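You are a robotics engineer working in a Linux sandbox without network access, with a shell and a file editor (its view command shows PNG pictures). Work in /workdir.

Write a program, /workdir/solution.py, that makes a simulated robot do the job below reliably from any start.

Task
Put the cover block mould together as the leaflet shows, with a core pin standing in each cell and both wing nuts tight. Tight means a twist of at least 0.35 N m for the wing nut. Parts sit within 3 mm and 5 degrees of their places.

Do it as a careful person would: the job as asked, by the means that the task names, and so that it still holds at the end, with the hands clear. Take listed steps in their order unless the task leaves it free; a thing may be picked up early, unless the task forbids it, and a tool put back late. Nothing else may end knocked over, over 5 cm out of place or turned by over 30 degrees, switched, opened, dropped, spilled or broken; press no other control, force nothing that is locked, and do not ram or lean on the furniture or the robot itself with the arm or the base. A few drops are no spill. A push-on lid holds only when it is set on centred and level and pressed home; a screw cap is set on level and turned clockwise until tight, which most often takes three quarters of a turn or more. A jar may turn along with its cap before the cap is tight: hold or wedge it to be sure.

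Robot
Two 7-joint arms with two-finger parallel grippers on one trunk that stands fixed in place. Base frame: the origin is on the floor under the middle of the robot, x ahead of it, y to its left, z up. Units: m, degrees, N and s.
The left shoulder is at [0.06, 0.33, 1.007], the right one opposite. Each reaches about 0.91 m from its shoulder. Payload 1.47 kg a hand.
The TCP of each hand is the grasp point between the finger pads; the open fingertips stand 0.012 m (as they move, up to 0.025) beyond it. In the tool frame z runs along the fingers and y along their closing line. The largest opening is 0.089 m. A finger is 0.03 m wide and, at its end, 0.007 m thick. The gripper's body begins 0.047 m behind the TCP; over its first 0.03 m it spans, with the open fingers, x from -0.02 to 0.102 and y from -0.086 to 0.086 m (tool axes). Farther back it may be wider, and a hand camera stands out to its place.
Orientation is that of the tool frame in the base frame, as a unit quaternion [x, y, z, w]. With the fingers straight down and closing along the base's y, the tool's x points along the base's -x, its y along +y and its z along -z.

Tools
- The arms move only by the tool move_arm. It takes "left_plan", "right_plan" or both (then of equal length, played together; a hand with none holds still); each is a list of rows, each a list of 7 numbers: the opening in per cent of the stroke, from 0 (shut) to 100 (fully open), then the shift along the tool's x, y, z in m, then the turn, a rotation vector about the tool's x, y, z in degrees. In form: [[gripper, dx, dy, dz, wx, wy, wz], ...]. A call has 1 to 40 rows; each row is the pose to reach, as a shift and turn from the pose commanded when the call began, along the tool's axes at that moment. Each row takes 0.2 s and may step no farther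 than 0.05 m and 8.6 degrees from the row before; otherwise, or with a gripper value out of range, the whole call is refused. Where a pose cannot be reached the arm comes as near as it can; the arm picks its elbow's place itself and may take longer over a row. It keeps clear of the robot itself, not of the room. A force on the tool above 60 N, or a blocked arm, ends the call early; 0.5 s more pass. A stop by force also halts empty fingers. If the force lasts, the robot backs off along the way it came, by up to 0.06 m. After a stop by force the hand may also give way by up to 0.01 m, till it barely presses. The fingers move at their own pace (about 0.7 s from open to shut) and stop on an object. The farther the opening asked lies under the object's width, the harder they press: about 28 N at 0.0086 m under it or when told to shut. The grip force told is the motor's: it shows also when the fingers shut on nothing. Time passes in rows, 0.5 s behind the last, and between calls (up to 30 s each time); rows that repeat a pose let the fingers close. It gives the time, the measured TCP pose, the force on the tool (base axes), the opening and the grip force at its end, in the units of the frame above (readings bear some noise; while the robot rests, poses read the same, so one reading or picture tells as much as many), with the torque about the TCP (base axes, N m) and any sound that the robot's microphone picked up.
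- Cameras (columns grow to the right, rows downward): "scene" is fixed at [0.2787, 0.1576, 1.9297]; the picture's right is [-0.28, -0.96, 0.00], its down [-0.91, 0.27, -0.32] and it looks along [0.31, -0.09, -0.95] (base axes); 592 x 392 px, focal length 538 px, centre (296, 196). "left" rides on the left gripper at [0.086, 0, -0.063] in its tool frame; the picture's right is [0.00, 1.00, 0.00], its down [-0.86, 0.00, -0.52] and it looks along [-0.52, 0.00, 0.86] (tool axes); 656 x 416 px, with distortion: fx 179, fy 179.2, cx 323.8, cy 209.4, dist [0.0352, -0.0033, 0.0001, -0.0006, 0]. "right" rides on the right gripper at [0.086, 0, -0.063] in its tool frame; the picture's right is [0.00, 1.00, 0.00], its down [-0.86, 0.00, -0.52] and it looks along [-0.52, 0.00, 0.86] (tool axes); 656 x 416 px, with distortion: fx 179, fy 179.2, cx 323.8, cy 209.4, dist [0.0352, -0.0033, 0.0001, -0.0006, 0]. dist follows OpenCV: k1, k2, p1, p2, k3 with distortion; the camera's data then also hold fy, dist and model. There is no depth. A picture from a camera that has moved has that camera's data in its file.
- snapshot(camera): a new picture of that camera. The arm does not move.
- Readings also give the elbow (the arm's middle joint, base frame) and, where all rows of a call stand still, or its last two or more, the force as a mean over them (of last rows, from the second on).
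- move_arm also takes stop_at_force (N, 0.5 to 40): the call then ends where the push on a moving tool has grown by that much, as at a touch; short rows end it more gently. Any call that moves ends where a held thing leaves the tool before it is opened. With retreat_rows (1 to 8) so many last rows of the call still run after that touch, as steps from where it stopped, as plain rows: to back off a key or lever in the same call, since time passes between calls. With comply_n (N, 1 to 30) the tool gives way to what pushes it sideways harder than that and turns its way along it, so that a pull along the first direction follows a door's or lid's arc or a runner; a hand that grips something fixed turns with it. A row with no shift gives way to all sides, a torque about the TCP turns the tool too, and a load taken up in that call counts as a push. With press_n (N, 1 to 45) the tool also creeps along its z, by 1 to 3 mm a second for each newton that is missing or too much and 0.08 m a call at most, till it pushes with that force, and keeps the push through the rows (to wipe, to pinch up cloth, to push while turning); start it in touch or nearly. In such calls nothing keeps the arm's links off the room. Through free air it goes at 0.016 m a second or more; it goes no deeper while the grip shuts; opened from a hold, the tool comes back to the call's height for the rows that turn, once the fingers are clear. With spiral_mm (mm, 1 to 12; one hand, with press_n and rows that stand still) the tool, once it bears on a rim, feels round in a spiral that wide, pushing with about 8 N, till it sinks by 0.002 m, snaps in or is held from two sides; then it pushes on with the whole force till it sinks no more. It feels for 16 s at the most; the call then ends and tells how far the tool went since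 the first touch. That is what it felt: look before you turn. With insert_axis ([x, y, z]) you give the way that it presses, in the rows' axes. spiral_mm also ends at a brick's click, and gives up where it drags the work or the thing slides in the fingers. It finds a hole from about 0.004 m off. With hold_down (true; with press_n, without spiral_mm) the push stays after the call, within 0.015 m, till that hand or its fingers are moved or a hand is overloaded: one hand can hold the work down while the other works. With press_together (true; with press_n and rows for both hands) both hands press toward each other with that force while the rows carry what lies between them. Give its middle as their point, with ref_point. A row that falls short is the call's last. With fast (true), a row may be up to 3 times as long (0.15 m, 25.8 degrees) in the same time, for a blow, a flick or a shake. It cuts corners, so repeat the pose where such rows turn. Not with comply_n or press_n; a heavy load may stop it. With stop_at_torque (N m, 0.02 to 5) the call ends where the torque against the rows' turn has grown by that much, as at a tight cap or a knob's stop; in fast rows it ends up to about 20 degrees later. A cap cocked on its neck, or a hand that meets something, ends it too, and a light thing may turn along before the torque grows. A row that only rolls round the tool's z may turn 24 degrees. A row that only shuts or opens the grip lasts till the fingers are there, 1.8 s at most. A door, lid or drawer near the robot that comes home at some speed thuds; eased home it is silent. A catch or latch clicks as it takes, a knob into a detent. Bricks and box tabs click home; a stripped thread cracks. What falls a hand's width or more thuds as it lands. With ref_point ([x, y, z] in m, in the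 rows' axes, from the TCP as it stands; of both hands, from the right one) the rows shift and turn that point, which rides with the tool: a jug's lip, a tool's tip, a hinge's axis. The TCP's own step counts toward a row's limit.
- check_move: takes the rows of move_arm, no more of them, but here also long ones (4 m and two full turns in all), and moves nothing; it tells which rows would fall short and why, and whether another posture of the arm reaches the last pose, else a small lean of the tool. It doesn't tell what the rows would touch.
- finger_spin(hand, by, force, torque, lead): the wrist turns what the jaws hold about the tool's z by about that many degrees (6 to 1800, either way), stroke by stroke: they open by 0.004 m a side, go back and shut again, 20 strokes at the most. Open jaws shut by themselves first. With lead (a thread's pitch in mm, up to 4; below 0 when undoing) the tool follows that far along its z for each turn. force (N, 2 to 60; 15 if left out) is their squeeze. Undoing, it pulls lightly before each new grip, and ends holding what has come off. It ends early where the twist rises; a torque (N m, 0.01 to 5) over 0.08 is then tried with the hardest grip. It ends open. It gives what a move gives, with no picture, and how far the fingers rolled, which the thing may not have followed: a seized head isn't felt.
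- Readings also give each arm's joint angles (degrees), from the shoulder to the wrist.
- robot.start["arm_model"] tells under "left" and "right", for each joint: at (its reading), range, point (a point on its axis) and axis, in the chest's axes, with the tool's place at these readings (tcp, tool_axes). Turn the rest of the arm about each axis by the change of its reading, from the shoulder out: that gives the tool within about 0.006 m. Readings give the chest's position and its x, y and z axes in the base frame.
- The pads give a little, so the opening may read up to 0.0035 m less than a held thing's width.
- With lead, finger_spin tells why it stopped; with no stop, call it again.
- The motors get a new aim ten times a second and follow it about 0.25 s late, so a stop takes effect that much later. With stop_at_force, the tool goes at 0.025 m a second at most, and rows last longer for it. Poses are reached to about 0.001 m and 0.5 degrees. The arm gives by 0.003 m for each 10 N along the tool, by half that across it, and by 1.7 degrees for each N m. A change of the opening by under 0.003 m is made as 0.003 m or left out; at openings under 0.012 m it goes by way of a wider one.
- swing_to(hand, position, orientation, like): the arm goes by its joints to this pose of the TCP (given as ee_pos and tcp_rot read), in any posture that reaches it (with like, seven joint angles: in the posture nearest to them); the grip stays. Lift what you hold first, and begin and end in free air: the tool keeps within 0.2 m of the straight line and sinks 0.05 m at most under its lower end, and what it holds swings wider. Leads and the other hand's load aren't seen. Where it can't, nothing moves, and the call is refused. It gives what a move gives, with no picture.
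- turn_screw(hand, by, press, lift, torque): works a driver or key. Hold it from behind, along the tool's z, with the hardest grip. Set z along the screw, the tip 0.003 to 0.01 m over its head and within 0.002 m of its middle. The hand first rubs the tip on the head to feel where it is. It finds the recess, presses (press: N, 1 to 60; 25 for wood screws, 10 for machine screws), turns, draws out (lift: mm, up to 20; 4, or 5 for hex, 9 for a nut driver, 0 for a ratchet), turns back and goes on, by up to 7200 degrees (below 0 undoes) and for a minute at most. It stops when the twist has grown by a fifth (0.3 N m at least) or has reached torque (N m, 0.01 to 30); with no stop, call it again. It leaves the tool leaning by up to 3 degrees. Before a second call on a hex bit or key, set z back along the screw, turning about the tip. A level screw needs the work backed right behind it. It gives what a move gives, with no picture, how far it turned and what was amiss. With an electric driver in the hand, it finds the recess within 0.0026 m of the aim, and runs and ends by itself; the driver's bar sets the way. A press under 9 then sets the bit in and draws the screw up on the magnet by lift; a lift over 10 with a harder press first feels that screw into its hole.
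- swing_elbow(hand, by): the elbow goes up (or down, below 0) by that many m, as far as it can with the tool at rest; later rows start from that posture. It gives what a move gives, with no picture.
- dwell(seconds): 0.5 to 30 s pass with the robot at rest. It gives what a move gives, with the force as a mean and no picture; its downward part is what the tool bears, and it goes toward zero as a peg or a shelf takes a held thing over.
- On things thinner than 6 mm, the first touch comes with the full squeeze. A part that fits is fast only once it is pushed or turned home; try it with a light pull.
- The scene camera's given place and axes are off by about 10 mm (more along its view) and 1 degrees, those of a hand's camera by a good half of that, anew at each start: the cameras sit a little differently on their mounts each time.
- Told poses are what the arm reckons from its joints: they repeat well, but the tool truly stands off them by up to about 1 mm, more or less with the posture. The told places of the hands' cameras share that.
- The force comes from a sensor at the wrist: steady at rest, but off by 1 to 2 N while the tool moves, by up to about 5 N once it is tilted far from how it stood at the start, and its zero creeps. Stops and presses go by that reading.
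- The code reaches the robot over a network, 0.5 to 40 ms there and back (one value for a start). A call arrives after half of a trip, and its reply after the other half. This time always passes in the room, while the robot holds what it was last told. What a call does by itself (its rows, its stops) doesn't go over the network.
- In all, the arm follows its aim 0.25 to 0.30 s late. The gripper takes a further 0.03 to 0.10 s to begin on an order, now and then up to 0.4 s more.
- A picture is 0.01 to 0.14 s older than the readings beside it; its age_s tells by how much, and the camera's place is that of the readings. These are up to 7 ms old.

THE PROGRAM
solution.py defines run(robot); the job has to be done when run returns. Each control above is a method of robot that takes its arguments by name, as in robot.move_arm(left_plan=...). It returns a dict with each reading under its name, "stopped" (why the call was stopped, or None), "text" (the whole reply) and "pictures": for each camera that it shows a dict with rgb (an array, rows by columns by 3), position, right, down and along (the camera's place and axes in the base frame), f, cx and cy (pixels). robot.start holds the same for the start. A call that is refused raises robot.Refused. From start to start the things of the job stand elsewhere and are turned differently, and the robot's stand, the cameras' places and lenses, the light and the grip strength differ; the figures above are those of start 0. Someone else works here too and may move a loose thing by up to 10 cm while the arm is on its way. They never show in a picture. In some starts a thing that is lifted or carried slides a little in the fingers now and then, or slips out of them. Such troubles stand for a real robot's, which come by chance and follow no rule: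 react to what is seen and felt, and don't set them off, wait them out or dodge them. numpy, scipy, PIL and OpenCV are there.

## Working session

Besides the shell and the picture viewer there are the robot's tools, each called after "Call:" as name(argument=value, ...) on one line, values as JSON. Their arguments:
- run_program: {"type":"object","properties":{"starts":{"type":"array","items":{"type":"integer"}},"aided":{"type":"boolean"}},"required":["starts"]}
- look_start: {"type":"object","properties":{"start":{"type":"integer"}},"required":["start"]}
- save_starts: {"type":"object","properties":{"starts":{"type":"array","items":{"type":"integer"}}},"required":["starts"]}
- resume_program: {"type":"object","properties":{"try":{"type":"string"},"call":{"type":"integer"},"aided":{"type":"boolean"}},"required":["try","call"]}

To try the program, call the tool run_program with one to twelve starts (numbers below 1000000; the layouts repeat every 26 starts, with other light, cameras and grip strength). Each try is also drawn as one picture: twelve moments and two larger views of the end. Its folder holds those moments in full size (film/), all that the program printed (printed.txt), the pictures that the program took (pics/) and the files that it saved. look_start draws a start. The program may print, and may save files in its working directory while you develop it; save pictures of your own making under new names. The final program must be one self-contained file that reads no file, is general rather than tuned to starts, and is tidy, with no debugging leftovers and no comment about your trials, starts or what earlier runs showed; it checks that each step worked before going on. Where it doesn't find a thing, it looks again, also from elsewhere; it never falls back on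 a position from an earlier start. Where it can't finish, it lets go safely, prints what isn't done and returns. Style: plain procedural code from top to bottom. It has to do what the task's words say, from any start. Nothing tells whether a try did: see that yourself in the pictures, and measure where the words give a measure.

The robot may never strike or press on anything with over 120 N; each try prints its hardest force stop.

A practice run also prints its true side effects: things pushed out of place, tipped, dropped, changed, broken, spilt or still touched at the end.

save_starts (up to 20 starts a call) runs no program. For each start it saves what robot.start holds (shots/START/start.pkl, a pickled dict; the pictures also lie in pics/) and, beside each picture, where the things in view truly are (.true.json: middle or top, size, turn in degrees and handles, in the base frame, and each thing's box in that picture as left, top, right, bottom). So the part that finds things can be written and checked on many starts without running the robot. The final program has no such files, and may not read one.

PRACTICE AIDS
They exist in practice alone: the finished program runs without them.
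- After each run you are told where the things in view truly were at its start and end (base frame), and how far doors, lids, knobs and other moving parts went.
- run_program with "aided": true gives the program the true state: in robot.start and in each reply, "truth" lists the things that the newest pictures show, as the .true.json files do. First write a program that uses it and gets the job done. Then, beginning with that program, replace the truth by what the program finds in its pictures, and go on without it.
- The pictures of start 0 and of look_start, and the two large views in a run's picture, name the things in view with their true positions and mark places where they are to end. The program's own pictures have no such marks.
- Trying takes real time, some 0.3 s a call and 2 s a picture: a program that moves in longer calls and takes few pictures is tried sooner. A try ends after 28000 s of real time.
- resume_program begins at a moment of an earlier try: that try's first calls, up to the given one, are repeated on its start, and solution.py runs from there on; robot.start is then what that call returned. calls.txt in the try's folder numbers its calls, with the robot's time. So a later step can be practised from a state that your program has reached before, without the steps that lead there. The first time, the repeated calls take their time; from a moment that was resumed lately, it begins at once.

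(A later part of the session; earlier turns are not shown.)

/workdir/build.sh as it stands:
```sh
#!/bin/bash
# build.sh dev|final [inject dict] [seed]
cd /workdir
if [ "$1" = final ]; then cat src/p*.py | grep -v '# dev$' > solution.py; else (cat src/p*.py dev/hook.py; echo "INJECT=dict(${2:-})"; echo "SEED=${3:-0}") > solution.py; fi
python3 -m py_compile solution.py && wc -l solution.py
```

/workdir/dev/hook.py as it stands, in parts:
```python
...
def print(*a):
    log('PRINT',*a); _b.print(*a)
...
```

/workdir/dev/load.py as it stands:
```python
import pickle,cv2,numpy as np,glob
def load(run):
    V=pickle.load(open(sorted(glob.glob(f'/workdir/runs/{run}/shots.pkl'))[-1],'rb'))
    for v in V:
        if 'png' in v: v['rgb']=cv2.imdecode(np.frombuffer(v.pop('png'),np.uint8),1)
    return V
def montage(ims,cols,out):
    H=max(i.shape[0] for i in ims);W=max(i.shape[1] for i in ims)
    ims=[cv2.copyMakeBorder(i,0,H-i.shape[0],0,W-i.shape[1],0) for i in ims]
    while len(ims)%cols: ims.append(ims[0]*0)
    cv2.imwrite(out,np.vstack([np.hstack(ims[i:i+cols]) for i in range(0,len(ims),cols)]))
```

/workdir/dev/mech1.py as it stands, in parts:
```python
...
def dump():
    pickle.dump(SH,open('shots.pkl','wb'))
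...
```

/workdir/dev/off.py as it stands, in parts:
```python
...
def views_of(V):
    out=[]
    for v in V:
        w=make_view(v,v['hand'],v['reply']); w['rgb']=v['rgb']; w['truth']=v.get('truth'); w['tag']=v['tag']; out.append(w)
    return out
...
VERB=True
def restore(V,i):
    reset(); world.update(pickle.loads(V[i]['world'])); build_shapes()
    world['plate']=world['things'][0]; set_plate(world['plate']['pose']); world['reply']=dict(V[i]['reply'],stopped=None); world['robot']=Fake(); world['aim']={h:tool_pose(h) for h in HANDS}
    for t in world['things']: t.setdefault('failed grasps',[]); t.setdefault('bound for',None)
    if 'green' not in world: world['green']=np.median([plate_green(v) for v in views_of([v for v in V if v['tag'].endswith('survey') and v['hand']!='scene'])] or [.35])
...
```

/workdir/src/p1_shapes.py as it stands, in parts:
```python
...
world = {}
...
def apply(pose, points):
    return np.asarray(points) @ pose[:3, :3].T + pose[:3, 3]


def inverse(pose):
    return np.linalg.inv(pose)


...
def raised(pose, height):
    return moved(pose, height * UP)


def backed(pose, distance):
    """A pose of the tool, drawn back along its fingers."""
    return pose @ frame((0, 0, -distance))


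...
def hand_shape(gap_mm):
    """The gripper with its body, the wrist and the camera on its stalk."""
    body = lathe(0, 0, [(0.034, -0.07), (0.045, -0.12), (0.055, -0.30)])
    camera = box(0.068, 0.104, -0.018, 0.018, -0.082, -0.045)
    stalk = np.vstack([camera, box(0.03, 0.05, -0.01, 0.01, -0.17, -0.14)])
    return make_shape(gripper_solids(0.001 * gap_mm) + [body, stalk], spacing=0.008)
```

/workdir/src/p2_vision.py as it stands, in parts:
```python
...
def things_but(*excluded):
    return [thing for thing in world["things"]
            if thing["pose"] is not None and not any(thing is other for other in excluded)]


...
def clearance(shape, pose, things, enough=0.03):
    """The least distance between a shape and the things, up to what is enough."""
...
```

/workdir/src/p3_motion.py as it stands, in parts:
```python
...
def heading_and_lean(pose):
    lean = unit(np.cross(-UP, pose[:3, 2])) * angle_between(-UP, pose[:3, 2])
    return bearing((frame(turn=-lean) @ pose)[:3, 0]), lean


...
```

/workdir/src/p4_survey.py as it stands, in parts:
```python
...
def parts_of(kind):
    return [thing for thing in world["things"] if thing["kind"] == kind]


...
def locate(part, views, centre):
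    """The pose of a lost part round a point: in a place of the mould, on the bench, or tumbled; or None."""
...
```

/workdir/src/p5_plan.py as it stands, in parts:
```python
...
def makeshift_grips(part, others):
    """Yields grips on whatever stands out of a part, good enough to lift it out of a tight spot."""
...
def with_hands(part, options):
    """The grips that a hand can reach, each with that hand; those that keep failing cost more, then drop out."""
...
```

```bash
cd /workdir && cat src/p2_vision.py
```

```text
# ---------------------------------------------------------------- cameras

def smoothed(image, sigma=0.6):
    return cv2.GaussianBlur(np.float32(image), (0, 0), sigma)


def log_colours(view):
    return np.log(smoothed(view["rgb"]) + 6.0)


def make_view(picture, hand, reply):
    axes = np.column_stack([picture["right"], picture["down"], picture["along"]])
    opponent = np.array([[0.33, 0.33, 0.33], [0.9, -0.9, 0.0], [0.5, 0.5, -1.0]], np.float32)
    view = {"hand": hand, "rgb": picture["rgb"], "size": np.array(picture["rgb"].shape[1::-1]),
            "told": frame(picture["position"], Rotation.from_matrix(axes).as_rotvec(degrees=True)),
            "focal": np.array([picture["f"], picture.get("fy", picture["f"])]),
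            "centre": np.array([picture["cx"], picture["cy"]]) - 0.5,
            "dist": picture.get("dist", np.zeros(5)),
            "contrast": smoothed(picture["rgb"]) @ opponent.T, "gripper": []}
    if hand in HANDS:
        view["gripper"] = [apply(tool_pose(hand, reply), solid)
                           for solid in gripper_solids(reply[hand + "_finger_gap"])]
    return view


def look(hand):
    return make_view(world["robot"].snapshot(camera=hand)["pictures"][hand], hand, world["reply"])


def camera_pose(view):
    return moved(view["told"], world["offset"][view["hand"]]) @ world["mount"][view["hand"]]


def project(view, points):
    """Pixels of points that are given in the camera's frame."""
    flat = points[..., :2] / np.maximum(points[..., 2:], 1e-3)
    x, y = flat[..., 0], flat[..., 1]
    k1, k2, p1, p2 = view["dist"][:4]
    r2 = np.minimum(x * x + y * y, 7.0)
    radial = 1 + k1 * r2 + k2 * r2 * r2 + 2 * np.clip(p1 * y + p2 * x, -0.01, 0.01)
    return np.stack([x * radial + p2 * r2, y * radial + p1 * r2], axis=-1) * view["focal"] + view["centre"]


def pixels_of(view, points):
    return project(view, apply(inverse(camera_pose(view)), points))


def in_picture(view, pixels, border=3):
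    return ((pixels >= border) & (pixels <= view["size"] - 1 - border)).all(axis=-1)


def sample(image, pixels):
    count = pixels.size // 2
    rows = np.resize(np.clip(pixels, -9, 9999).astype(np.float32), (count // 256 + 1, 256, 2))
    values = cv2.remap(image, rows, None, cv2.INTER_LINEAR).reshape(-1, *image.shape[2:])
    return values[:count].reshape(pixels.shape[:-1] + image.shape[2:])


def hidden(points, eye, solids):
    """Which points the convex solids, given by their planes, hide from the eye."""
    result = np.zeros(len(points), bool)
    for planes in solids:
        at_point = points @ planes[:, :3].T + planes[:, 3] + 1e-5
        change = at_point - (planes[:, :3] @ eye + planes[:, 3])
        crossing = at_point / np.where(change == 0, 1e-12, change)
        enter = np.where(change >= 0, crossing, 0).max(axis=1)
        leave = np.where(change < 0, crossing, 1).min(axis=1)
        result |= np.maximum(enter, 0) < np.minimum(leave, 1)
    return result


def silhouette(view, solids):
    """An image that is 1 where convex solids, given by points of the base frame, cover the view."""
    covered, back = np.zeros(view["size"][::-1], np.uint8), inverse(camera_pose(view))
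    for solid in solids:
        points = apply(back, solid)
        if points[:, 2].max() > 0.01:
            outline = cv2.convexHull(np.int32(np.clip(project(view, points[points[:, 2] > 0]), -9999, 9999).round()))
            cv2.polylines(cv2.fillConvexPoly(covered, outline, 1), [outline], True, 1, 3)
    return covered


def unobstructed(view, points, things):
    """Which points of the base frame the view shows past the gripper and the given things."""
    eye = camera_pose(view)[:3, 3]
    pixels = pixels_of(view, points)
    clear = in_picture(view, pixels) & (sample(silhouette(view, view["gripper"]), pixels) == 0)
    rays = unit(points - eye)
    for thing in things:
        shape, back = world["shapes"][thing["kind"]], inverse(thing["pose"])
        near = clear & (np.linalg.norm(np.cross(rays, middle_of(thing) - eye), axis=1) < shape["radius"])
        clear[near] = ~hidden(apply(back, points[near]), apply(back, eye), shape["planes"])
    return clear


def middle_of(thing):
    return apply(thing["pose"], world["shapes"][thing["kind"]]["middle"])


def bench_top(height=0.0):
    return {"kind": "bench", "pose": raised(world["bench"], height)}


def things_but(*excluded):
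    return [thing for thing in world["things"]
            if thing["pose"] is not None and not any(thing is other for other in excluded)]


# ---------------------------------------------------------------- fitting outlines

def match_edges(view, shape, in_camera, others, reach):
    """Looks up to reach pixels across each visible edge of the shape for an edge in the picture."""
    points, along, first, second = shape["edges"].transpose(1, 0, 2)
    eye = inverse(in_camera)[:3, 3]
    sight = unit(eye - points)
    facing = np.sort([(first * sight).sum(axis=1), (second * sight).sum(axis=1)], axis=0)
    bend = (first * second).sum(axis=1)
    outline = (facing[0] <= 0) & (facing[1] > 0)
    keep = outline | ((facing[0] > 0.25) & ((bend < 0.5) | (bend > 0.99999)))
    keep[keep] = ~hidden(points[keep], eye, shape["planes"])
    keep[keep] = unobstructed(view, apply(camera_pose(view) @ in_camera, points[keep]), others)
    if keep.sum() < 4:
        return None
    points = points[keep]
    pixels = project(view, apply(in_camera, points))
    tangent = unit(project(view, apply(in_camera, points + 1e-4 * along[keep])) - pixels)
    normal = tangent[:, ::-1] * [1, -1]
    steps = np.arange(-reach - 1.5, reach + 1.6, 0.5)
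    across = pixels[:, None] + steps[:, None] * normal[:, None]
    profile = np.mean([sample(view["contrast"], across + k * tangent[:, None]) for k in (-1, 0, 1)], axis=0)
    slope = np.linalg.norm(profile[:, 3:] - profile[:, :-3], axis=2)
    inside = in_picture(view, across, 1)
    slope *= inside[:, 3:] & inside[:, :-3]
    before, here, after = slope[:, :-2], slope[:, 1:-1], slope[:, 2:]
    offsets = steps[1:-4] + 0.75
    merit = np.sqrt(here) * np.exp(-0.7 * (offsets / reach) ** 2) * ((here >= before) & (here > after))
    best = np.arange(len(points)), merit.argmax(axis=1)
    curve = np.minimum(before[best] - 2 * here[best] + after[best], -1e-6)
    offset = offsets[best[1]] + np.clip(0.25 * (before[best] - after[best]) / curve, -0.25, 0.25)
    strength = here[best] * (merit[best] > 0)
    return {"view": view, "points": points, "normal": normal, "target": pixels + offset[:, None] * normal,
            "weight": strength ** 2 / (strength ** 2 + 6.0 ** 2), "outline": outline[keep]}


def fit_edges(kind, views, place, spread, others, reaches):
    """Adjusts parameters until the shape's edges lie on those of the pictures.

    place(parameters, view) is the shape's pose in that camera, and spread is how far each
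    parameter is expected to lie from zero. Also returns the share of the outline that was found.
    """
    spread = np.asarray(spread, float)
    x = np.zeros(len(spread))
    for reach in reaches:
        matches = [match_edges(view, world["shapes"][kind], place(x * spread, view), others, reach)
                   for view in views]
        matches = [match for match in matches if match]
        if not matches:
            return x * spread, 0.0
        strength = np.concatenate([match["weight"] for match in matches])
        error = edge_errors(matches, place, x * spread)
        slopes = np.column_stack([(edge_errors(matches, place, (x + 0.01 * step) * spread) - error) / 0.01
                                  for step in np.eye(len(x))])
        change = np.zeros(len(x))
        for tolerance in np.array([1.0, 0.6, 0.4, 0.25, 0.25, 0.25]) * reach:
            weight = strength / (1 + ((error + slopes @ change) / tolerance) ** 2) / reach
            weighted = slopes.T * weight
            change = np.linalg.solve(weighted @ slopes + np.eye(len(x)), -weighted @ error - x)
        x += change
    outline = np.concatenate([match["outline"] for match in matches])
    found = (np.abs(error + slopes @ change) < 0.9) & (strength > 0.4)
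    return x * spread, (found & outline).sum() / max(outline.sum(), 12)


def edge_errors(matches, place, parameters):
    return np.concatenate([((project(m["view"], apply(place(parameters, m["view"]), m["points"])) - m["target"])
                            * m["normal"]).sum(axis=1) for m in matches])


def fit_pose(kind, pose, views, others, shift, turn, growth=0.0, reaches=(5, 3, 2, 2), axes=np.eye(3)):
    """Refines a pose, given its doubt along (m) and about (degrees) the axes, and in size."""
    middle = frame(world["shapes"][kind]["middle"])
    centred, back = pose @ middle, inverse(middle)

    def adjusted(x):
        return moved(centred, axes @ x[:3], axes @ x[3:6]) @ back @ enlarged(x[6])

    x, support = fit_edges(kind, views, lambda x, view: inverse(camera_pose(view)) @ adjusted(x),
                           [*shift, *turn, growth], others, reaches)
    return adjusted(x), support


def calibrate(kind, views, reaches):
    """Fits the plate's pose and size, how the hand cameras sit on their mounts, and how far the arms disagree."""
    plate = world["plate"]

    def remount(x, hand):
        return frame(*x[8:].reshape(2, 2, 3)[HANDS.index(hand)])

    def place(x, view):
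        camera = moved(camera_pose(view), MIRROR[view["hand"]] * x[5:8]) @ remount(x, view["hand"])
        return inverse(camera) @ moved(plate["pose"], x[:3], x[3] * UP) @ enlarged(x[4])

    spread = [0.02, 0.02, 0.02, 4.0, 0.06] + 3 * [0.0007] + 2 * [0.005, 0.005, 0.005, 0.6, 0.6, 0.6]
    x, support = fit_edges(kind, views, place, spread, things_but(plate), reaches)
    for hand in HANDS:
        world["mount"][hand] = world["mount"][hand] @ remount(x, hand)
        world["offset"][hand] = world["offset"][hand] + MIRROR[hand] * x[5:8]
    world["scale"] *= 1 + x[4]
    build_shapes()
    set_plate(moved(plate["pose"], x[:3], x[3] * UP))
    return support


def forget_calibration():
    """Starts from the robot's own figures. Until the plate is seen, the wall is taken to be near."""
    cameras = HANDS + ("scene",)
    world.update(scale=1.0, mount=dict.fromkeys(cameras, np.eye(4)), offset=dict.fromkeys(cameras, np.zeros(3)),
                 green=0.35, bench=frame((0.65, 0.2, 0.74), (0, 0, -90)))
    world["plate"]["pose"] = None
    build_shapes()


def set_plate(pose):
    world["plate"]["pose"] = pose
    world["bench"] = raised(pose, -mm(PLATE_THICKNESS))


# ---------------------------------------------------------------- searching by colour

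def grid(extent, cell, height=0.0):
    x, y = (cell * np.arange(-round(half / cell), round(half / cell) + 1) for half in extent)
    return np.stack(np.broadcast_arrays(x, y[:, None], height), axis=-1)


def ramp(values, low, high):
    return np.clip((values - low) / (high - low), 0, 1)


def against_wood(view):
    """The logarithms of red, green and blue, each relative to the bench's wood."""
    image = log_colours(view)
    if "wood" not in view:
        points = apply(world["bench"], grid(0.9 * BENCH, 0.015, 0.001)).reshape(-1, 3)
        points = points[unobstructed(view, points, things_but())]
        points = points[np.argsort(np.linalg.norm(points - view["told"][:3, 3], axis=1))[:1200]]
        colours = sample(image, pixels_of(view, points)) if len(points) > 30 else image[100]
        warm = np.argsort(colours[:, 0] - colours[:, 2])[len(colours) // 3:]
        view["wood"] = np.median(colours[warm], axis=0)
    return (image - view["wood"]).transpose(2, 0, 1)


def greenness(view):
    r, g, b = against_wood(view)
    return (g - r + 0.3 * (g - b)) * ramp(g - b, -0.44, -0.32)


def colour_classes(view):
    r, g, b = against_wood(view)
    light = (r + g + b) / 3
    green = ramp(greenness(view) / world["green"], 0.5, 0.8)
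    blue = ramp(b - r, 0.6, 0.9) * ramp(b - g, 0.25, 0.4)
    red = ramp(r - g, 0.35, 0.55)
    brass = ramp(g - b + 0.5 * (r - g), 0.2, 0.45) * ramp(r - g, -0.1, 0.0) * (1 - red)
    plain = (1 - green) * (1 - blue)
    grey = plain * ramp(b - r, 0.08, 0.26) * ramp(light, -1.1, -0.6)
    dark = plain * ramp(b - r, -0.15, 0.1) * ramp(-light, 0.4, 0.8)
    return {"green": green, "blue": blue, "red": red, "brass": brass,
            "grey": grey, "dark": dark, "white": grey * ramp(light, -0.6, 0.2)}


def likeness(view, kind):
    """How much each pixel has the colour of the kind."""
    if view.get("colour") != COLOURS[kind]:
        view["colour"], view["likeness"] = COLOURS[kind], np.float32(colour_classes(view)[COLOURS[kind]])
    return view["likeness"]


def unexplained(view, kind, others):
    """The kind's colour in a view, dimmed where it may belong to a thing that is known already."""
    alike = [apply(thing["pose"], world["shapes"][thing["kind"]]["points"])
             for thing in others if thing["kind"] == "leaflet" or COLOURS.get(thing["kind"]) == COLOURS[kind]]
    return likeness(view, kind) * np.float32(1 - 0.75 * silhouette(view, alike))


def plate_green(view):
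    pixels = pixels_of(view, apply(world["plate"]["pose"], grid((0.1, 0.04), 0.005)))
    return np.percentile(sample(greenness(view), pixels), 60)


def plate_outline(view):
    """The view with nothing in it but the filled outline of the largest patch that is as green as the plate."""
    green = smoothed(greenness(view), 1.0) > 0.6 * plate_green(view)
    mask = cv2.morphologyEx(np.uint8(green), cv2.MORPH_OPEN, np.ones((3, 3)))
    patches = cv2.findContours(mask, cv2.RETR_EXTERNAL, cv2.CHAIN_APPROX_SIMPLE)[0]
    filled = np.zeros_like(mask)
    if patches:
        cv2.fillConvexPoly(filled, cv2.convexHull(max(patches, key=cv2.contourArea)), 100)
    return dict(view, contrast=smoothed(filled, 1.0)[..., None])


def colour_only(view, kind):
    """The view with nothing in it but the kind's colour, and without print or other fine detail."""
    image = cv2.morphologyEx(likeness(view, kind), cv2.MORPH_CLOSE, np.ones((5, 5)))
    return dict(view, contrast=smoothed(104 * image, 1.0)[..., None])


def likeness_at(views, images, points, others):
    """What the views that show the points say of their colour; near and steep views count most."""
    flat = points.reshape(-1, 3)
    total, weights = np.zeros(len(flat)), np.full(len(flat), 0.05)
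    for view, image in zip(views, images):
        seen = np.linalg.norm(flat - view["told"][:3, 3], axis=1) < 0.004 * view["focal"][0]
        seen[seen] = unobstructed(view, flat[seen], others)
        rays = flat[seen] - view["told"][:3, 3]
        weight = view["focal"][0] / 179 * np.abs(rays[:, 2]) / np.linalg.norm(rays, axis=1) ** 3
        total[seen] += weight * sample(image, pixels_of(view, flat[seen]))
        weights[seen] += weight
    return np.float32(total / weights).reshape(points.shape[:-1])


def search(kind, views, centre, extent, rests, others, cell=0.003, sweep=180):
    """Yields (score, pose), best first, of where the shape is full of its colour and has none round it.

    The rests are the ways in which it may stand on the centre's frame; headings up to sweep are tried.
    """
    shape = world["shapes"][kind]
    images = [unexplained(view, kind, others) for view in views]
    screens = [thing for thing in others if thing["kind"] == "leaflet"]
    places = grid(extent, cell)
    best, choice, poses = np.zeros(places.shape[:2]), np.zeros(places.shape[:2], int), []
    for rest in rests:
        corners = apply(rest, shape["corners"])
        radius = np.linalg.norm(corners[:, :2], axis=1).max()
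        heights = corners[:, 2].min() + np.ptp(corners[:, 2]) * np.array([0.3, 0.8, 0.97])
        layers = [likeness_at(views, images, apply(centre, places + z * UP), screens) for z in heights]
        window = np.array([grid([radius + 4 * cell] * 2, cell, z) for z in heights])
        for heading in np.arange(-sweep, sweep, np.clip(round(140 * cell / radius), 4, 15)):
            pose = frame(turn=heading * UP) @ rest
            outside = distance_to(shape, apply(inverse(pose), window)) / cell
            inner, outer = ramp(-outside, -0.3, 0.1), (outside > 0.5) & (outside < 4)
            kernels = np.float32(inner / inner.sum() - outer / outer.sum())
            score = sum(cv2.filter2D(layer, -1, kernel, borderType=cv2.BORDER_REPLICATE)
                        for layer, kernel in zip(layers, kernels))
            choice[score > best] = len(poses)
            best = np.maximum(best, score)
            poses.append(pose)
    peaks = np.argwhere((best == cv2.dilate(best, np.ones((7, 7)))) & (best > 0.08))
    for row, column in sorted(peaks, key=lambda peak: -best[tuple(peak)])[:15]:
        yield best[row, column], centre @ frame(places[row, column]) @ poses[choice[row, column]]


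def edginess(view):
    slope = np.linalg.norm(np.dstack(np.gradient(smoothed(view["contrast"], 0.8), axis=(0, 1))), axis=2)
    return cv2.dilate(slope ** 2 / (slope ** 2 + 3.0 ** 2), np.ones((3, 3)))


def volumes(kind, views, cells, others):
    """How well the views that show a cell of space agree that it has the kind's colour, and that it lies on an edge."""
    colours = np.array([sample(unexplained(view, kind, others), pixels_of(view, cells)) for view in views])
    likely = np.pad(gaussian_filter(colours.mean(axis=0), 1)[2:-2, 2:-2, 2:-2] > 0.2, 2)
    seen = np.array([unobstructed(view, cells[likely], others) for view in views])
    edges = [sample(edginess(view), pixels_of(view, cells[likely])) for view in views]
    agreed = np.zeros((2, *likely.shape), np.float32)
    agreed[:, likely] = ((seen * [colours[:, likely], edges]).sum(axis=1) / np.maximum(seen.sum(axis=0), 2.5)) ** 2
    return gaussian_filter(agreed[0], 0.6), agreed[1]


def search_tumbled(kind, views, centre, others, count=600, cell=0.003):
    """Poses in any turn round a point, best first, that have the kind's colour inside only, and edges on their edges.

    Random poses climb in ever smaller strides; then the worse half gives way to turned copies of the better half.
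    """
    shape, random = world["shapes"][kind], np.random.default_rng(0)
    corner = np.append(centre[:2] - 0.21, world["bench"][2, 3] - 1.5 * cell)
    cells = corner + cell * np.moveaxis(np.indices((140, 140, 45)), 0, -1)
    colour, edge = volumes(kind, views, cells, others)
    probes = shape["middle"] + random.uniform(-1, 1, (8000, 3)) * (shape["half"] + 0.01)
    outside = distance_to({"planes": shape["planes"][kind == "pin":]}, probes)
    groups = probes[outside < 0], probes[(outside > 0.003) & (outside < 0.01)], shape["edges"][:, 0]
    probes = np.vstack([random.permutation(group)[:80] for group in groups]) - shape["core"]

    chance = gaussian_filter(colour, 2).ravel().astype(float) ** 2 + 1e-12
    places = random.choice(cells.reshape(-1, 3), count, p=chance / chance.sum())
    turns, scores = Rotation.from_quat(random.normal(size=(count, 4))).as_matrix(), np.full(count, -1.0)
    for longest in [1.0] + 7 * [0.25]:
        worse, parents = np.argsort(scores).reshape(2, -1)
        spins = random.choice(np.eye(3), len(worse)) * random.uniform(-np.pi, np.pi, (len(worse), 1))
        places[worse], turns[worse] = places[parents], turns[parents] @ Rotation.from_rotvec(spins).as_matrix()
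        scores[worse] = -1.0
        for stride in np.geomspace(longest, 0.08, 30):
            new_places = places + random.normal(0, 0.012 * stride, (count, 3))
            new_turns = Rotation.from_rotvec(random.normal(0, 0.4 * stride, (count, 3))).as_matrix() @ turns
            index = np.rint((probes @ new_turns.transpose(0, 2, 1) + new_places[:, None] - corner) / cell).astype(int)
            inner, outer, rim = np.split(np.ravel_multi_index(index.T, colour.shape, mode="clip"), 3)
            new_scores = (colour.take(inner) - 0.7 * colour.take(outer) + edge.take(rim)).mean(axis=0)
            better = new_scores > scores
            places[better], turns[better], scores[better] = new_places[better], new_turns[better], new_scores[better]
    return [frame(places[k], turn_of(turns[k])) @ frame(-shape["core"]) for k in np.argsort(-scores) if scores[k] > 0.1]


def grooves_seen(pose, views, others):
    """How plainly a side's grooves and bores show dark where this pose has them."""
    hollows = [(28, 11, z) for z in range(8, 36, 4)] + 2 * [(28, 9, 40), (56, -5, 40)]
    hollows = np.vstack([hollows, np.multiply(hollows, [-1, 1, 1])])
    points = mm([hollows, hollows + [10, 0, 0], hollows - [10, 0, 0]])
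    total = 0.0
    for view in views:
        sight = apply(inverse(pose), view["told"][:3, 3]) - points[0]
        facing = np.where(hollows[:, 2] == 40, sight[:, 2], sight[:, 1]) / np.linalg.norm(sight, axis=1) ** 2
        hollow, *flanks = sample(log_colours(view), pixels_of(view, apply(pose, points))).mean(axis=-1)
        darker = np.clip(np.minimum(*flanks) - hollow, -0.1, 0.4) - 0.1
        total += (darker * np.maximum(facing - 0.7, 0))[unobstructed(view, apply(pose, points[0]), others)].sum()
    return total


def flipped(pose, axis):
    """A side's pose after a half turn about one of its own axes."""
    middle = world["shapes"]["side"]["middle"]
    return pose @ frame(middle, 180 * np.eye(3)[axis]) @ frame(-middle)


def grooved_way_round(pose, views, others):
    """Of the poses that give a side this outline, the one that has the grooves where they are seen."""
    options = [option for option in [pose] + [flipped(pose, axis) for axis in range(3)] if option[2, 2] > -0.5]
    return max(options, key=lambda option: grooves_seen(option, views, others))


def clearance(shape, pose, things, enough=0.03):
    """The least distance between a shape and the things, up to what is enough."""
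    least = enough
    for thing in things:
        other = world["shapes"].get(thing["kind"]) or hand_shape(round(1000 * STROKE))
        relative = inverse(thing["pose"]) @ pose
        for a, b, between in ((shape, other, relative), (other, shape, inverse(relative))):
            if np.linalg.norm(apply(between, a["middle"]) - b["middle"]) < a["radius"] + b["radius"] + enough:
                points = apply(between, a["points"])
                points = points[(np.abs(points - b["middle"]) < b["half"] + max(least, 0)).all(axis=1)]
                least = distance_to(b, points).min(initial=least)
    return least


def overlaps(shape, pose, things):
    """Whether much of the shape lies within one of the things, other than in the slots of a rack."""
    points = apply(pose, shape["inner"])
    return any(np.mean(distance_to(world["shapes"][thing["kind"]], apply(inverse(thing["pose"]), points)) < 0) > 0.2
               for thing in things if not (thing["kind"].endswith("rack") and pose[2, 2] > 0.98))


def over_bench(pose):
    return (np.abs((inverse(world["bench"]) @ pose)[:2, 3]) < BENCH).all()


def best_views(views, point, count=8):
    showing = [view for view in views if unobstructed(view, point[None], [])[0]]
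    return sorted(showing, key=lambda view: np.linalg.norm(view["told"][:3, 3] - point))[:count]


def detect(kind, views, centre, extent, rests, others):
    """The things of a kind that both colour and outline show, the most convincing first."""
    shape, found, things = world["shapes"][kind], [], []
    for score, rough in search(kind, views, centre, extent, rests, others):
        if score < 0.15 or overlaps(shape, rough, others):
            continue
        near = best_views(views, apply(rough, shape["middle"]))
        for shift in [np.zeros(3), *ring(0, 0, 0, 0.008, 4), *ring(0, 0, 0, 0.016, 6 * (score > 0.25))]:
            pose, support = fit_pose(kind, moved(rough, shift), near, others, (0.004, 0.004, 0.0003), (0, 0, 6))
            if support > LEAST_OUTLINE.get(kind, 0.48) and score * support > 0.13 and over_bench(pose):
                found.append((score * support ** 2, pose))
            if support > 0.6:
                break
    for _, pose in sorted(found, key=lambda entry: -entry[0]):
        free = clearance(shape, pose, things) > -0.001 and clearance(shape, pose, [world["plate"]]) > -0.004
        if free and not overlaps(shape, pose, things + others):
            things.append({"kind": kind, "pose": grooved_way_round(pose, views, others) if kind == "side" else pose})
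    return things


def sheet_seen(pose, views):
    """The share of the leaflet's upper edges that the views show; a side before it looks too much like its foot."""
    return fit_pose("leaflet sheet", pose, views, [bench_top(0.01)], (0, 0, 0), (0, 0, 0), reaches=[2])[1]


def fit_leaflet(pose, views, growth):
    for pictures, reaches in (([colour_only(view, "leaflet") for view in views], (14, 10, 6)), (views, (6, 4, 2))):
        pose = fit_pose("leaflet", pose, pictures, [], (0.02, 0.01, 0), (0, 0, 3), growth, reaches)[0]
    return pose


def detect_leaflet(views):
    found = []
    feet = search("leaflet foot", views, world["bench"] @ frame((0, 0.2, 0)), (0.35, 0.13), [np.eye(4)], [], 0.005, 32)
    for (score, foot), behind in product(feet, (84, 135)):
        pose = fit_leaflet(foot @ frame(mm((0, behind, 0))), views, 0.05)
        found.append((score * sheet_seen(pose, views) ** 2, {"kind": "leaflet", "pose": pose}))
    return [thing for quality, thing in sorted(found, key=lambda entry: -entry[0])[:1] if quality > 0.02]


def follow_leaflet(leaflet, views):
    """Takes note if a falling part has pushed the leaflet's stand back."""
    pushed = [fit_leaflet(leaflet["pose"] @ frame((0, back, 0)), views, 0) for back in (0, 0.025, 0.05, 0.075)]
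    pose = max(pushed, key=lambda pose: sheet_seen(pose, views))
    log("   leaflet", sheet_seen(leaflet["pose"], views), sheet_seen(pose, views), (inverse(leaflet["pose"]) @ pose)[:2, 3].round(3))  # dev
    if sheet_seen(pose, views) > max(sheet_seen(leaflet["pose"], views) + 0.2, 0.48):
        if (inverse(leaflet["pose"]) @ pose)[1, 3] > 0.008:
            leaflet["pose"] = pose


def colour_share(kind, pose, views, others):
    """How much of what the views show of a pose has the kind's colour."""
    points = apply(pose, world["shapes"][kind]["inner"])
    colours = np.concatenate([sample(likeness(view, kind), pixels_of(view, points))[unobstructed(view, points, others)]
                              for view in views])
    return colours.sum() / max(len(colours), 1)


def detect_tumbled(kind, guesses, views, others):
    """The poses in any turn to which the outline leads from the guesses, if the part can lie there.

    A stud or a dowel may stick in a part, and a pin may stick in the plate.
    """
    shape, plate = world["shapes"][kind], world["plate"]
    ground = [thing for thing in others if thing is not plate] + [bench_top()]
    if kind != "pin":
        ground.append(dict(plate, kind="slab"))
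    tried, found = [], []
    for guess in guesses:
        corners = apply(guess, shape["corners"][::3])
        if len(tried) < 150 and all(distance_to(shape, apply(back, corners)).max() > 0.004 for back in tried):
            if clearance(shape, guess, ground, 0) > -0.006:
                tried.append(inverse(guess))
                found.append(fit_pose(kind, guess, views, others, [0.004] * 3, [10] * 3, reaches=(7, 4, 2)))
    poses = [fit_pose(kind, rough, views, others, [0.004] * 3, [10] * 3, reaches=(8, 5, 3, 2, 2))[0]
             for rough, _ in sorted(found, key=lambda entry: -entry[1])[:15]]
    return [pose for pose in poses
            if clearance(shape, pose, ground) > -0.003 and clearance(shape, pose, ground + [plate]) < 0.003]


def conviction(kind, pose, views, others):
    """How well outline and colour bear out a pose, from 0 to 1."""
    support = fit_pose(kind, pose, views, others, (0, 0, 0), (0, 0, 0), reaches=[2])[1]
    return support * np.sqrt(min(2 * colour_share(kind, pose, views, others), 1))


def recognise(part, guesses, views, shift, turn, axes=np.eye(3)):
    """The part's pose near one of the guesses, of which the first is the likeliest; None if the views show none."""
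    kind, others = part["kind"], things_but(part)
    best, most = None, 0.0
    for number, guess in enumerate(guesses):
        pose, support = fit_pose(kind, guess, views, others, shift, turn, reaches=(8, 5, 3, 2, 2), axes=axes)
        colour = colour_share(kind, pose, views, others)
        merit = support - (0.35 if colour > 0.3 else 0.65) - 0.15 * (number > 0)
        if number == 0 or merit > most: log("   recognise", kind, number, support, colour, pose)  # dev
        if merit > most:
            best, most = pose, merit
        if most > 0.5:
            break
    return best
```

```bash
cd /workdir && cat dev/pr.py; cat dev/endstat.py; ls runs | tail -12; df -h /workdir | tail -1; free -g
```

```text
# pr.py run:firstidx:kind  locate then plan rescue; draws fingers
exec(open('/workdir/dev/off.py').read()); ims=[]; VERB=False
for a in sys.argv[1:]:
    run,i,kind=a.split(':'); i=int(i)
    V=load(run); restore(V,i); W=views_of([v for v in V[i:i+(3 if run<'026' else 4)] if v['tag']==V[i]['tag']])
    part=[p for p in parts_of(kind) if p['pose'] is None][0]; c=part['last seen'][:3,3]
    part['pose']=locate(part,W,c); t=time.time()
    m=plan_rescue(part); print(a,f'{time.time()-t:.0f}s',m and (m['hand'],round(m['cost']),round(m['taking']),round(m['width']*1000,1),np.round(heading_and_lean(m['grasp'])[0]),heading_and_lean(m['grasp'])[1].round()))
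    th=[part]
    if m:
        world['shapes']['f']=make_shape([s for s in gripper_solids(m['width'])[0:4:3]],spacing=.001); th.append({'kind':'f','pose':m['grasp']})
    for w in W[:3]:
        k=3.3 if kind!='side' else 1.5; im=overlay(w,th[-1:],k,False); q=(w['size']-1-pixels_of(w,middle_of(part)))*k
        ims.append(np.uint8(255*(cv2.getRectSubPix(im,(270,240),tuple(map(float,q)))/255.)**.7))
montage(ims,6,'/workdir/tmp/a.png')
# endstat.py runs... : errors of all parts in the last three views (by my own fit) and truth tilt
exec(open('/workdir/dev/off.py').read()); VERB=False
for run in sys.argv[1:]:
    run=run.split('/')[-1]
    try: V=load(run)
    except Exception: continue
    if not V or 'inspect' not in V[-1]['tag']: continue
    restore(V,len(V)-1); W=views_of(V[-3:]); out=[]
    for kind in ('side','divider','block','pin'):
        for p in parts_of(kind):
            s=seen_at(p,p['place'],W) if p['place'] else None
            if s is None: out.append(kind[0]+'?'); continue
            off=inverse(place_pose(p['place']))@s; m=world['shapes'][kind]['middle']
            out.append(f"{kind[0]}{np.linalg.norm(apply(off,m)-m)*1000:.1f}/{np.linalg.norm(turn_of(off)):.1f}")
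    print(run,' '.join(out),'tilt',sorted({t['tilt'] for w in W for t in w['truth'] if t['name'] in NAMES and 'tilt' in t}))
037_start33
037_start34
037_start35
037_start36
038_start36
038_start37
038_start38
038_start39
038_start40
038_start41
038_start43
038_start44
/dev/vda        252G  8.5G   73G  11% /
               total        used        free      shared  buff/cache   available
Mem:               3           0           3           0           0           3
Swap:              0           0           0
```

```bash
cd /workdir && cat dev/off.py; time python3 dev/pr.py 038_start40:70:nut
```

```text
import sys,glob,pickle,time; sys.path.insert(0,'/workdir/dev')
from load import *
for f in sorted(glob.glob('/workdir/src/p*.py')): exec(compile(open(f).read(),f,'exec'))
np.set_printoptions(suppress=True,linewidth=200,precision=4)
def reset():
    world.clear(); world.update(mount={h:np.eye(4) for h in HANDS+("scene",)},offset={h:np.zeros(3) for h in HANDS+("scene",)},things=[],scale=1.0,opening={h:STROKE for h in HANDS}); build_shapes()
def views_of(V):
    out=[]
    for v in V:
        w=make_view(v,v['hand'],v['reply']); w['rgb']=v['rgb']; w['truth']=v.get('truth'); w['tag']=v['tag']; out.append(w)
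    return out
NAMES={'mould side':'side','divider plate':'divider','end block':'block','core pin':'pin','wing nut':'nut','leaflet':'leaflet','concrete cover block':'cube'}
def truth_things(V):
    T=list({(t['name'],tuple(t['centre'])):t for v in V for t in v['truth']}.values())
    return [dict(kind=NAMES[t['name']],pose=frame(t['centre'][:2]+[t['foot_top_z'][0]],(0,0,t['yaw'])),size=t['size']) for t in T if t['name'] in NAMES]
def overlay(view,things,k=2,grip=True):
    im=cv2.resize(view['rgb'][:,:,::-1],None,fx=k,fy=k,interpolation=cv2.INTER_CUBIC)
    for t in things:
        if t['pose'] is None: continue
        sh=world['shapes'][t['kind']]; P=apply(t['pose'],sh['edges'][:,0]); eye=camera_pose(view)[:3,3]
        ok=~hidden(sh['edges'][:,0],apply(inverse(t['pose']),eye),sh['planes'])
        for x,y in (pixels_of(view,P[ok])+.5)*k-.5:
            if 0<=x<im.shape[1]-1 and 0<=y<im.shape[0]-1: im[int(round(y)),int(round(x))]=(0,255,255)
    if grip and view['gripper']:
        for s in gripper_solids(view.get('gap',STROKE)):
            cv2.polylines(im,[cv2.convexHull(np.clip(pixels_of(view,apply(view['tool'],s))*k,-3000,3000).astype(np.int32))],True,(255,0,255))
    return im[::-1,::-1].copy() if view['hand']!='scene' else im
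def log(*a):
    if VERB: print(*[f"<{x[0,3]:.4f} {x[1,3]:.4f} {x[2,3]:.4f} y{bearing(x[:3,0]):.1f} t{angle_between(x[:3,2],UP):.1f}>" if isinstance(x,np.ndarray) and x.shape==(4,4) else round(float(x),3) if isinstance(x,(float,np.floating)) else x for x in a])
VERB=True
def restore(V,i):
    reset(); world.update(pickle.loads(V[i]['world'])); build_shapes()
    world['plate']=world['things'][0]; set_plate(world['plate']['pose']); world['reply']=dict(V[i]['reply'],stopped=None); world['robot']=Fake(); world['aim']={h:tool_pose(h) for h in HANDS}
    for t in world['things']: t.setdefault('failed grasps',[]); t.setdefault('bound for',None)
    if 'green' not in world: world['green']=np.median([plate_green(v) for v in views_of([v for v in V if v['tag'].endswith('survey') and v['hand']!='scene'])] or [.35])
class Fake:
    class Refused(Exception): pass
    def put(s,h,p,gap=None):
        r=dict(world['reply']); r[h+'_ee_pos']=p[:3,3].tolist(); r[h+'_tcp_rot']=Rotation.from_matrix(p[:3,:3]).as_quat().tolist()
        if gap is not None: r[h+'_finger_gap']=gap
        return r
    def swing_to(s,hand,position,orientation,like):
        p=frame(position,Rotation.from_quat(orientation).as_rotvec(degrees=True)); log('  swing',hand,p,np.round(stretch_and_roll(hand,p),3)); return s.put(hand,p)
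    def move_arm(s,**kw):
        h='left' if 'left_plan' in kw else 'right'; row=kw[h+'_plan'][-1]
        return s.put(h,tool_pose(h)@frame(row[1:4],row[4:]),row[0]*STROKE/100 if row[0] else s.width)
038_start40:70:nut 3s None
real	0m15.344s
user	0m15.647s
sys	0m0.176s
```

```bash
cd /workdir && cat > tmp/nutcell.py <<'E'
exec(open('/workdir/dev/off.py').read()); VERB=False
V=load('038_start40'); i=70; restore(V,i); W=views_of([v for v in V[i:i+4] if v['tag']==V[i]['tag']])
part=[p for p in parts_of('nut') if p['pose'] is None][0]; c=part['last seen'][:3,3]
part['pose']=locate(part,W,c)
rel=inverse(world['plate']['pose'])@part['pose']; print(world['scale']); print(rel)
print('corners',apply(rel,world['shapes']['nut']['corners']).min(0),apply(rel,world['shapes']['nut']['corners']).max(0))
others=things_but(part)
G=list(makeshift_grips(part,others)); print(len(G))
ways=with_hands(part,G); print(len(ways))
for w in sorted(ways,key=lambda w:w['cost'])[:30]:
    room=[clearance(hand_shape(round(1000*w['gap'])),p,others+[part],.009) for p in (w['grasp'],backed(w['grasp'],.02),backed(w['grasp'],.04),raised(w['grasp'],.03))]
    print(w['hand'],round(w['cost']),round(w['width']*1000),heading_and_lean(w['grasp']),np.round(room,4))
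pickle.dump(part['pose'],open('/workdir/tmp/nutpose.pkl','wb'))
E
python3 tmp/nutcell.py; grep -n "" runs/038_start40/log.txt | tail -40 | cut -c1-170
```

```text
1.0241208934861357
[[ 0.639   0.5622 -0.525   0.0735]
 [-0.5231  0.818   0.2392 -0.0144]
 [ 0.564   0.1217  0.8168  0.0064]
 [ 0.      0.      0.      1.    ]]
corners [ 0.0444 -0.026  -0.0005] [0.0838 0.0055 0.0401]
0
0
614:   found nut tumbled 0.818 <0.6403 -0.0245 0.7548 y-123.8 t35.4>
615:PLAN rescue nut None
616:PRINT Setback: a nut lies out of the fingers' reach
617:#477 t1008 work_on/find_again/look_closely/travel r [0.6432, -0.0256, 0.9064] SW err[ 0.5 -0.   0.2] 0.1d sr0.601,22 dj0  F[0.2, -0.3, 0.2] M[0.05, 0.06, 0.03] gap88.
618:#478 t1010 work_on/find_again/look_closely/travel r [0.6429, -0.0221, 0.9075] SW err[0.5 0.6 1.3] 0.2d sr0.602,-66 dj1  F[0.4, -0.2, 0.3] M[0.03, 0.1, 0.03] gap88.7/0
619:#479 t1012 work_on/find_again/look_closely/travel r [0.6425, -0.0204, 0.9075] SW err[ 0.4 -0.3  1.3] 0.3d sr0.602,-145 dj2  F[0.0, -0.1, 0.2] M[0.01, 0.05, 0.02] gap8
620:#480 snap 102 right work_on/find_again/look_closely
621:#481 t1015 work_on/find_again/look_closely/travel r [0.6357, -0.0221, 0.9065] SW err[ 0.6 -0.1  0.3] 0.2d sr0.596,-60 dj0  F[0.3, -0.3, 0.0] M[0.04, 0.09, 0.03] gap88
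622:#482 snap 103 right work_on/find_again/look_closely
623:#483 t1017 work_on/find_again/look_closely/travel r [0.6367, -0.0289, 0.9067] SW err[0.3 0.2 0.5] 0.2d sr0.594,25 dj1  F[0.3, -0.3, -0.1] M[0.05, 0.07, 0.03] gap88.7/
624:#484 snap 104 right work_on/find_again/look_closely
625:#485 t1020 work_on/find_again/look_closely/travel r [0.6446, -0.0283, 0.9066] SW err[1.  0.1 0.4] 0.1d sr0.601,110 dj0  F[0.2, -0.2, 0.1] M[0.02, 0.08, 0.03] gap88.7/
626:#486 snap 105 right work_on/find_again/look_closely
627:   recognise nut 0 0.166 0.02 <0.6578 -0.0541 0.7967 y-83.4 t0.8>
628:   found nut tumbled 0.819 <0.6402 -0.0244 0.7541 y-123.5 t35.3>
629:PLAN rescue nut None
630:PRINT Setback: a nut lies out of the fingers' reach
631:#487 t1044 work_on/find_again/look_closely/travel r [0.6429, -0.0253, 0.907] SW err[-0.2  0.3  0.8] 0.1d sr0.601,22 dj0  F[0.1, -0.6, 0.2] M[0.1, 0.07, 0.03] gap88.7/
632:#488 t1046 work_on/find_again/look_closely/travel r [0.6431, -0.023, 0.9067] SW err[ 0.6 -0.3  0.5] 0.2d sr0.602,-65 dj0  F[0.2, -0.6, 0.3] M[0.09, 0.07, 0.03] gap88.
633:#489 t1049 work_on/find_again/look_closely/travel r [0.6428, -0.0202, 0.9072] SW err[ 0.8 -0.2  1. ] 0.3d sr0.603,-145 dj3  F[0.4, -0.5, 0.0] M[0.09, 0.1, 0.03] gap88
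634:#490 snap 106 right work_on/find_again/look_closely
635:#491 t1051 work_on/find_again/look_closely/travel r [0.6351, -0.0219, 0.907] SW err[0.  0.  0.8] 0.2d sr0.595,-60 dj1  F[0.3, -0.5, 0.2] M[0.08, 0.08, 0.03] gap88.7/0
636:#492 snap 107 right work_on/find_again/look_closely
637:#493 t1054 work_on/find_again/look_closely/travel r [0.6367, -0.0291, 0.9063] SW err[ 0.3 -0.1  0.1] 0.1d sr0.593,25 dj2  F[0.5, -0.1, -0.1] M[0.02, 0.11, 0.03] gap88
638:#494 snap 108 right work_on/find_again/look_closely
639:#495 t1056 work_on/find_again/look_closely/travel r [0.6444, -0.0285, 0.9066] SW err[ 0.9 -0.1  0.4] 0.1d sr0.601,111 dj1  F[0.5, -0.5, 0.2] M[0.08, 0.12, 0.03] gap88
640:#496 snap 109 right work_on/find_again/look_closely
641:   recognise nut 0 0.145 0.012 <0.6574 -0.0542 0.7970 y-81.5 t0.9>
642:   found nut tumbled 0.84 <0.6400 -0.0244 0.7540 y55.9 t34.8>
643:   found nut tumbled 0.844 <0.6399 -0.0244 0.7542 y55.9 t35.3>
644:   found nut tumbled 0.853 <0.6400 -0.0244 0.7542 y-124.0 t35.2>
645:PLAN rescue nut None
646:PRINT Setback: a nut lies out of the fingers' reach
647:PRINT Setback: the nuts could not all be fitted
648:#497 t1078 park/travel r [0.522, -0.1455, 0.9639] SW err[-0.1 -0.1  0.4] 0.2d sr0.469,100 dj2  F[0.5, -0.2, 0.1] M[0.04, 0.12, 0.03] gap88.7/0.1 j[24, 6, -2, 111, 0, 
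649:#498 t1080 park/travel r [0.4109, -0.2526, 1.0168] SW err[0.2 0.2 0.8] 0.4d sr0.382,95 dj0  F[0.4, -0.5, 0.0] M[0.07, 0.09, 0.03] gap88.7/0.0 j[12, -23, 0, 131, 0, 72
650:#499 t1081 park/travel r [0.2992, -0.36, 1.069] SW err[-0.2  0.1  0.4] 0.3d sr0.350,100 dj1  F[0.5, -0.2, 0.2] M[0.03, 0.12, 0.03] gap88.7/0.2 j[-8, -47, 1, 138, 0, 8
651:PRINT Not fitted: 1 x nut, 3 x pin
652:MB 301
653:cpu 340.795
```

View /workdir/tmp/a.png

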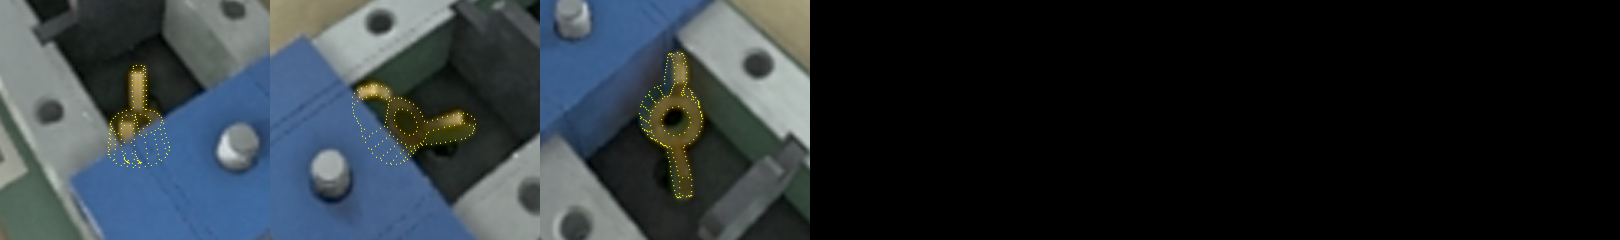

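```bash
cd /workdir && ./build.sh final && cp solution.py tmp/final_039.py && grep -n "log(\|# dev\|truth\|open(" solution.py; python3 -m pyflakes solution.py 2>&1 | head
```

```text
1944 solution.py
297:    return np.log(smoothed(view["rgb"]) + 6.0)
python3.13: No module named pyflakes
```

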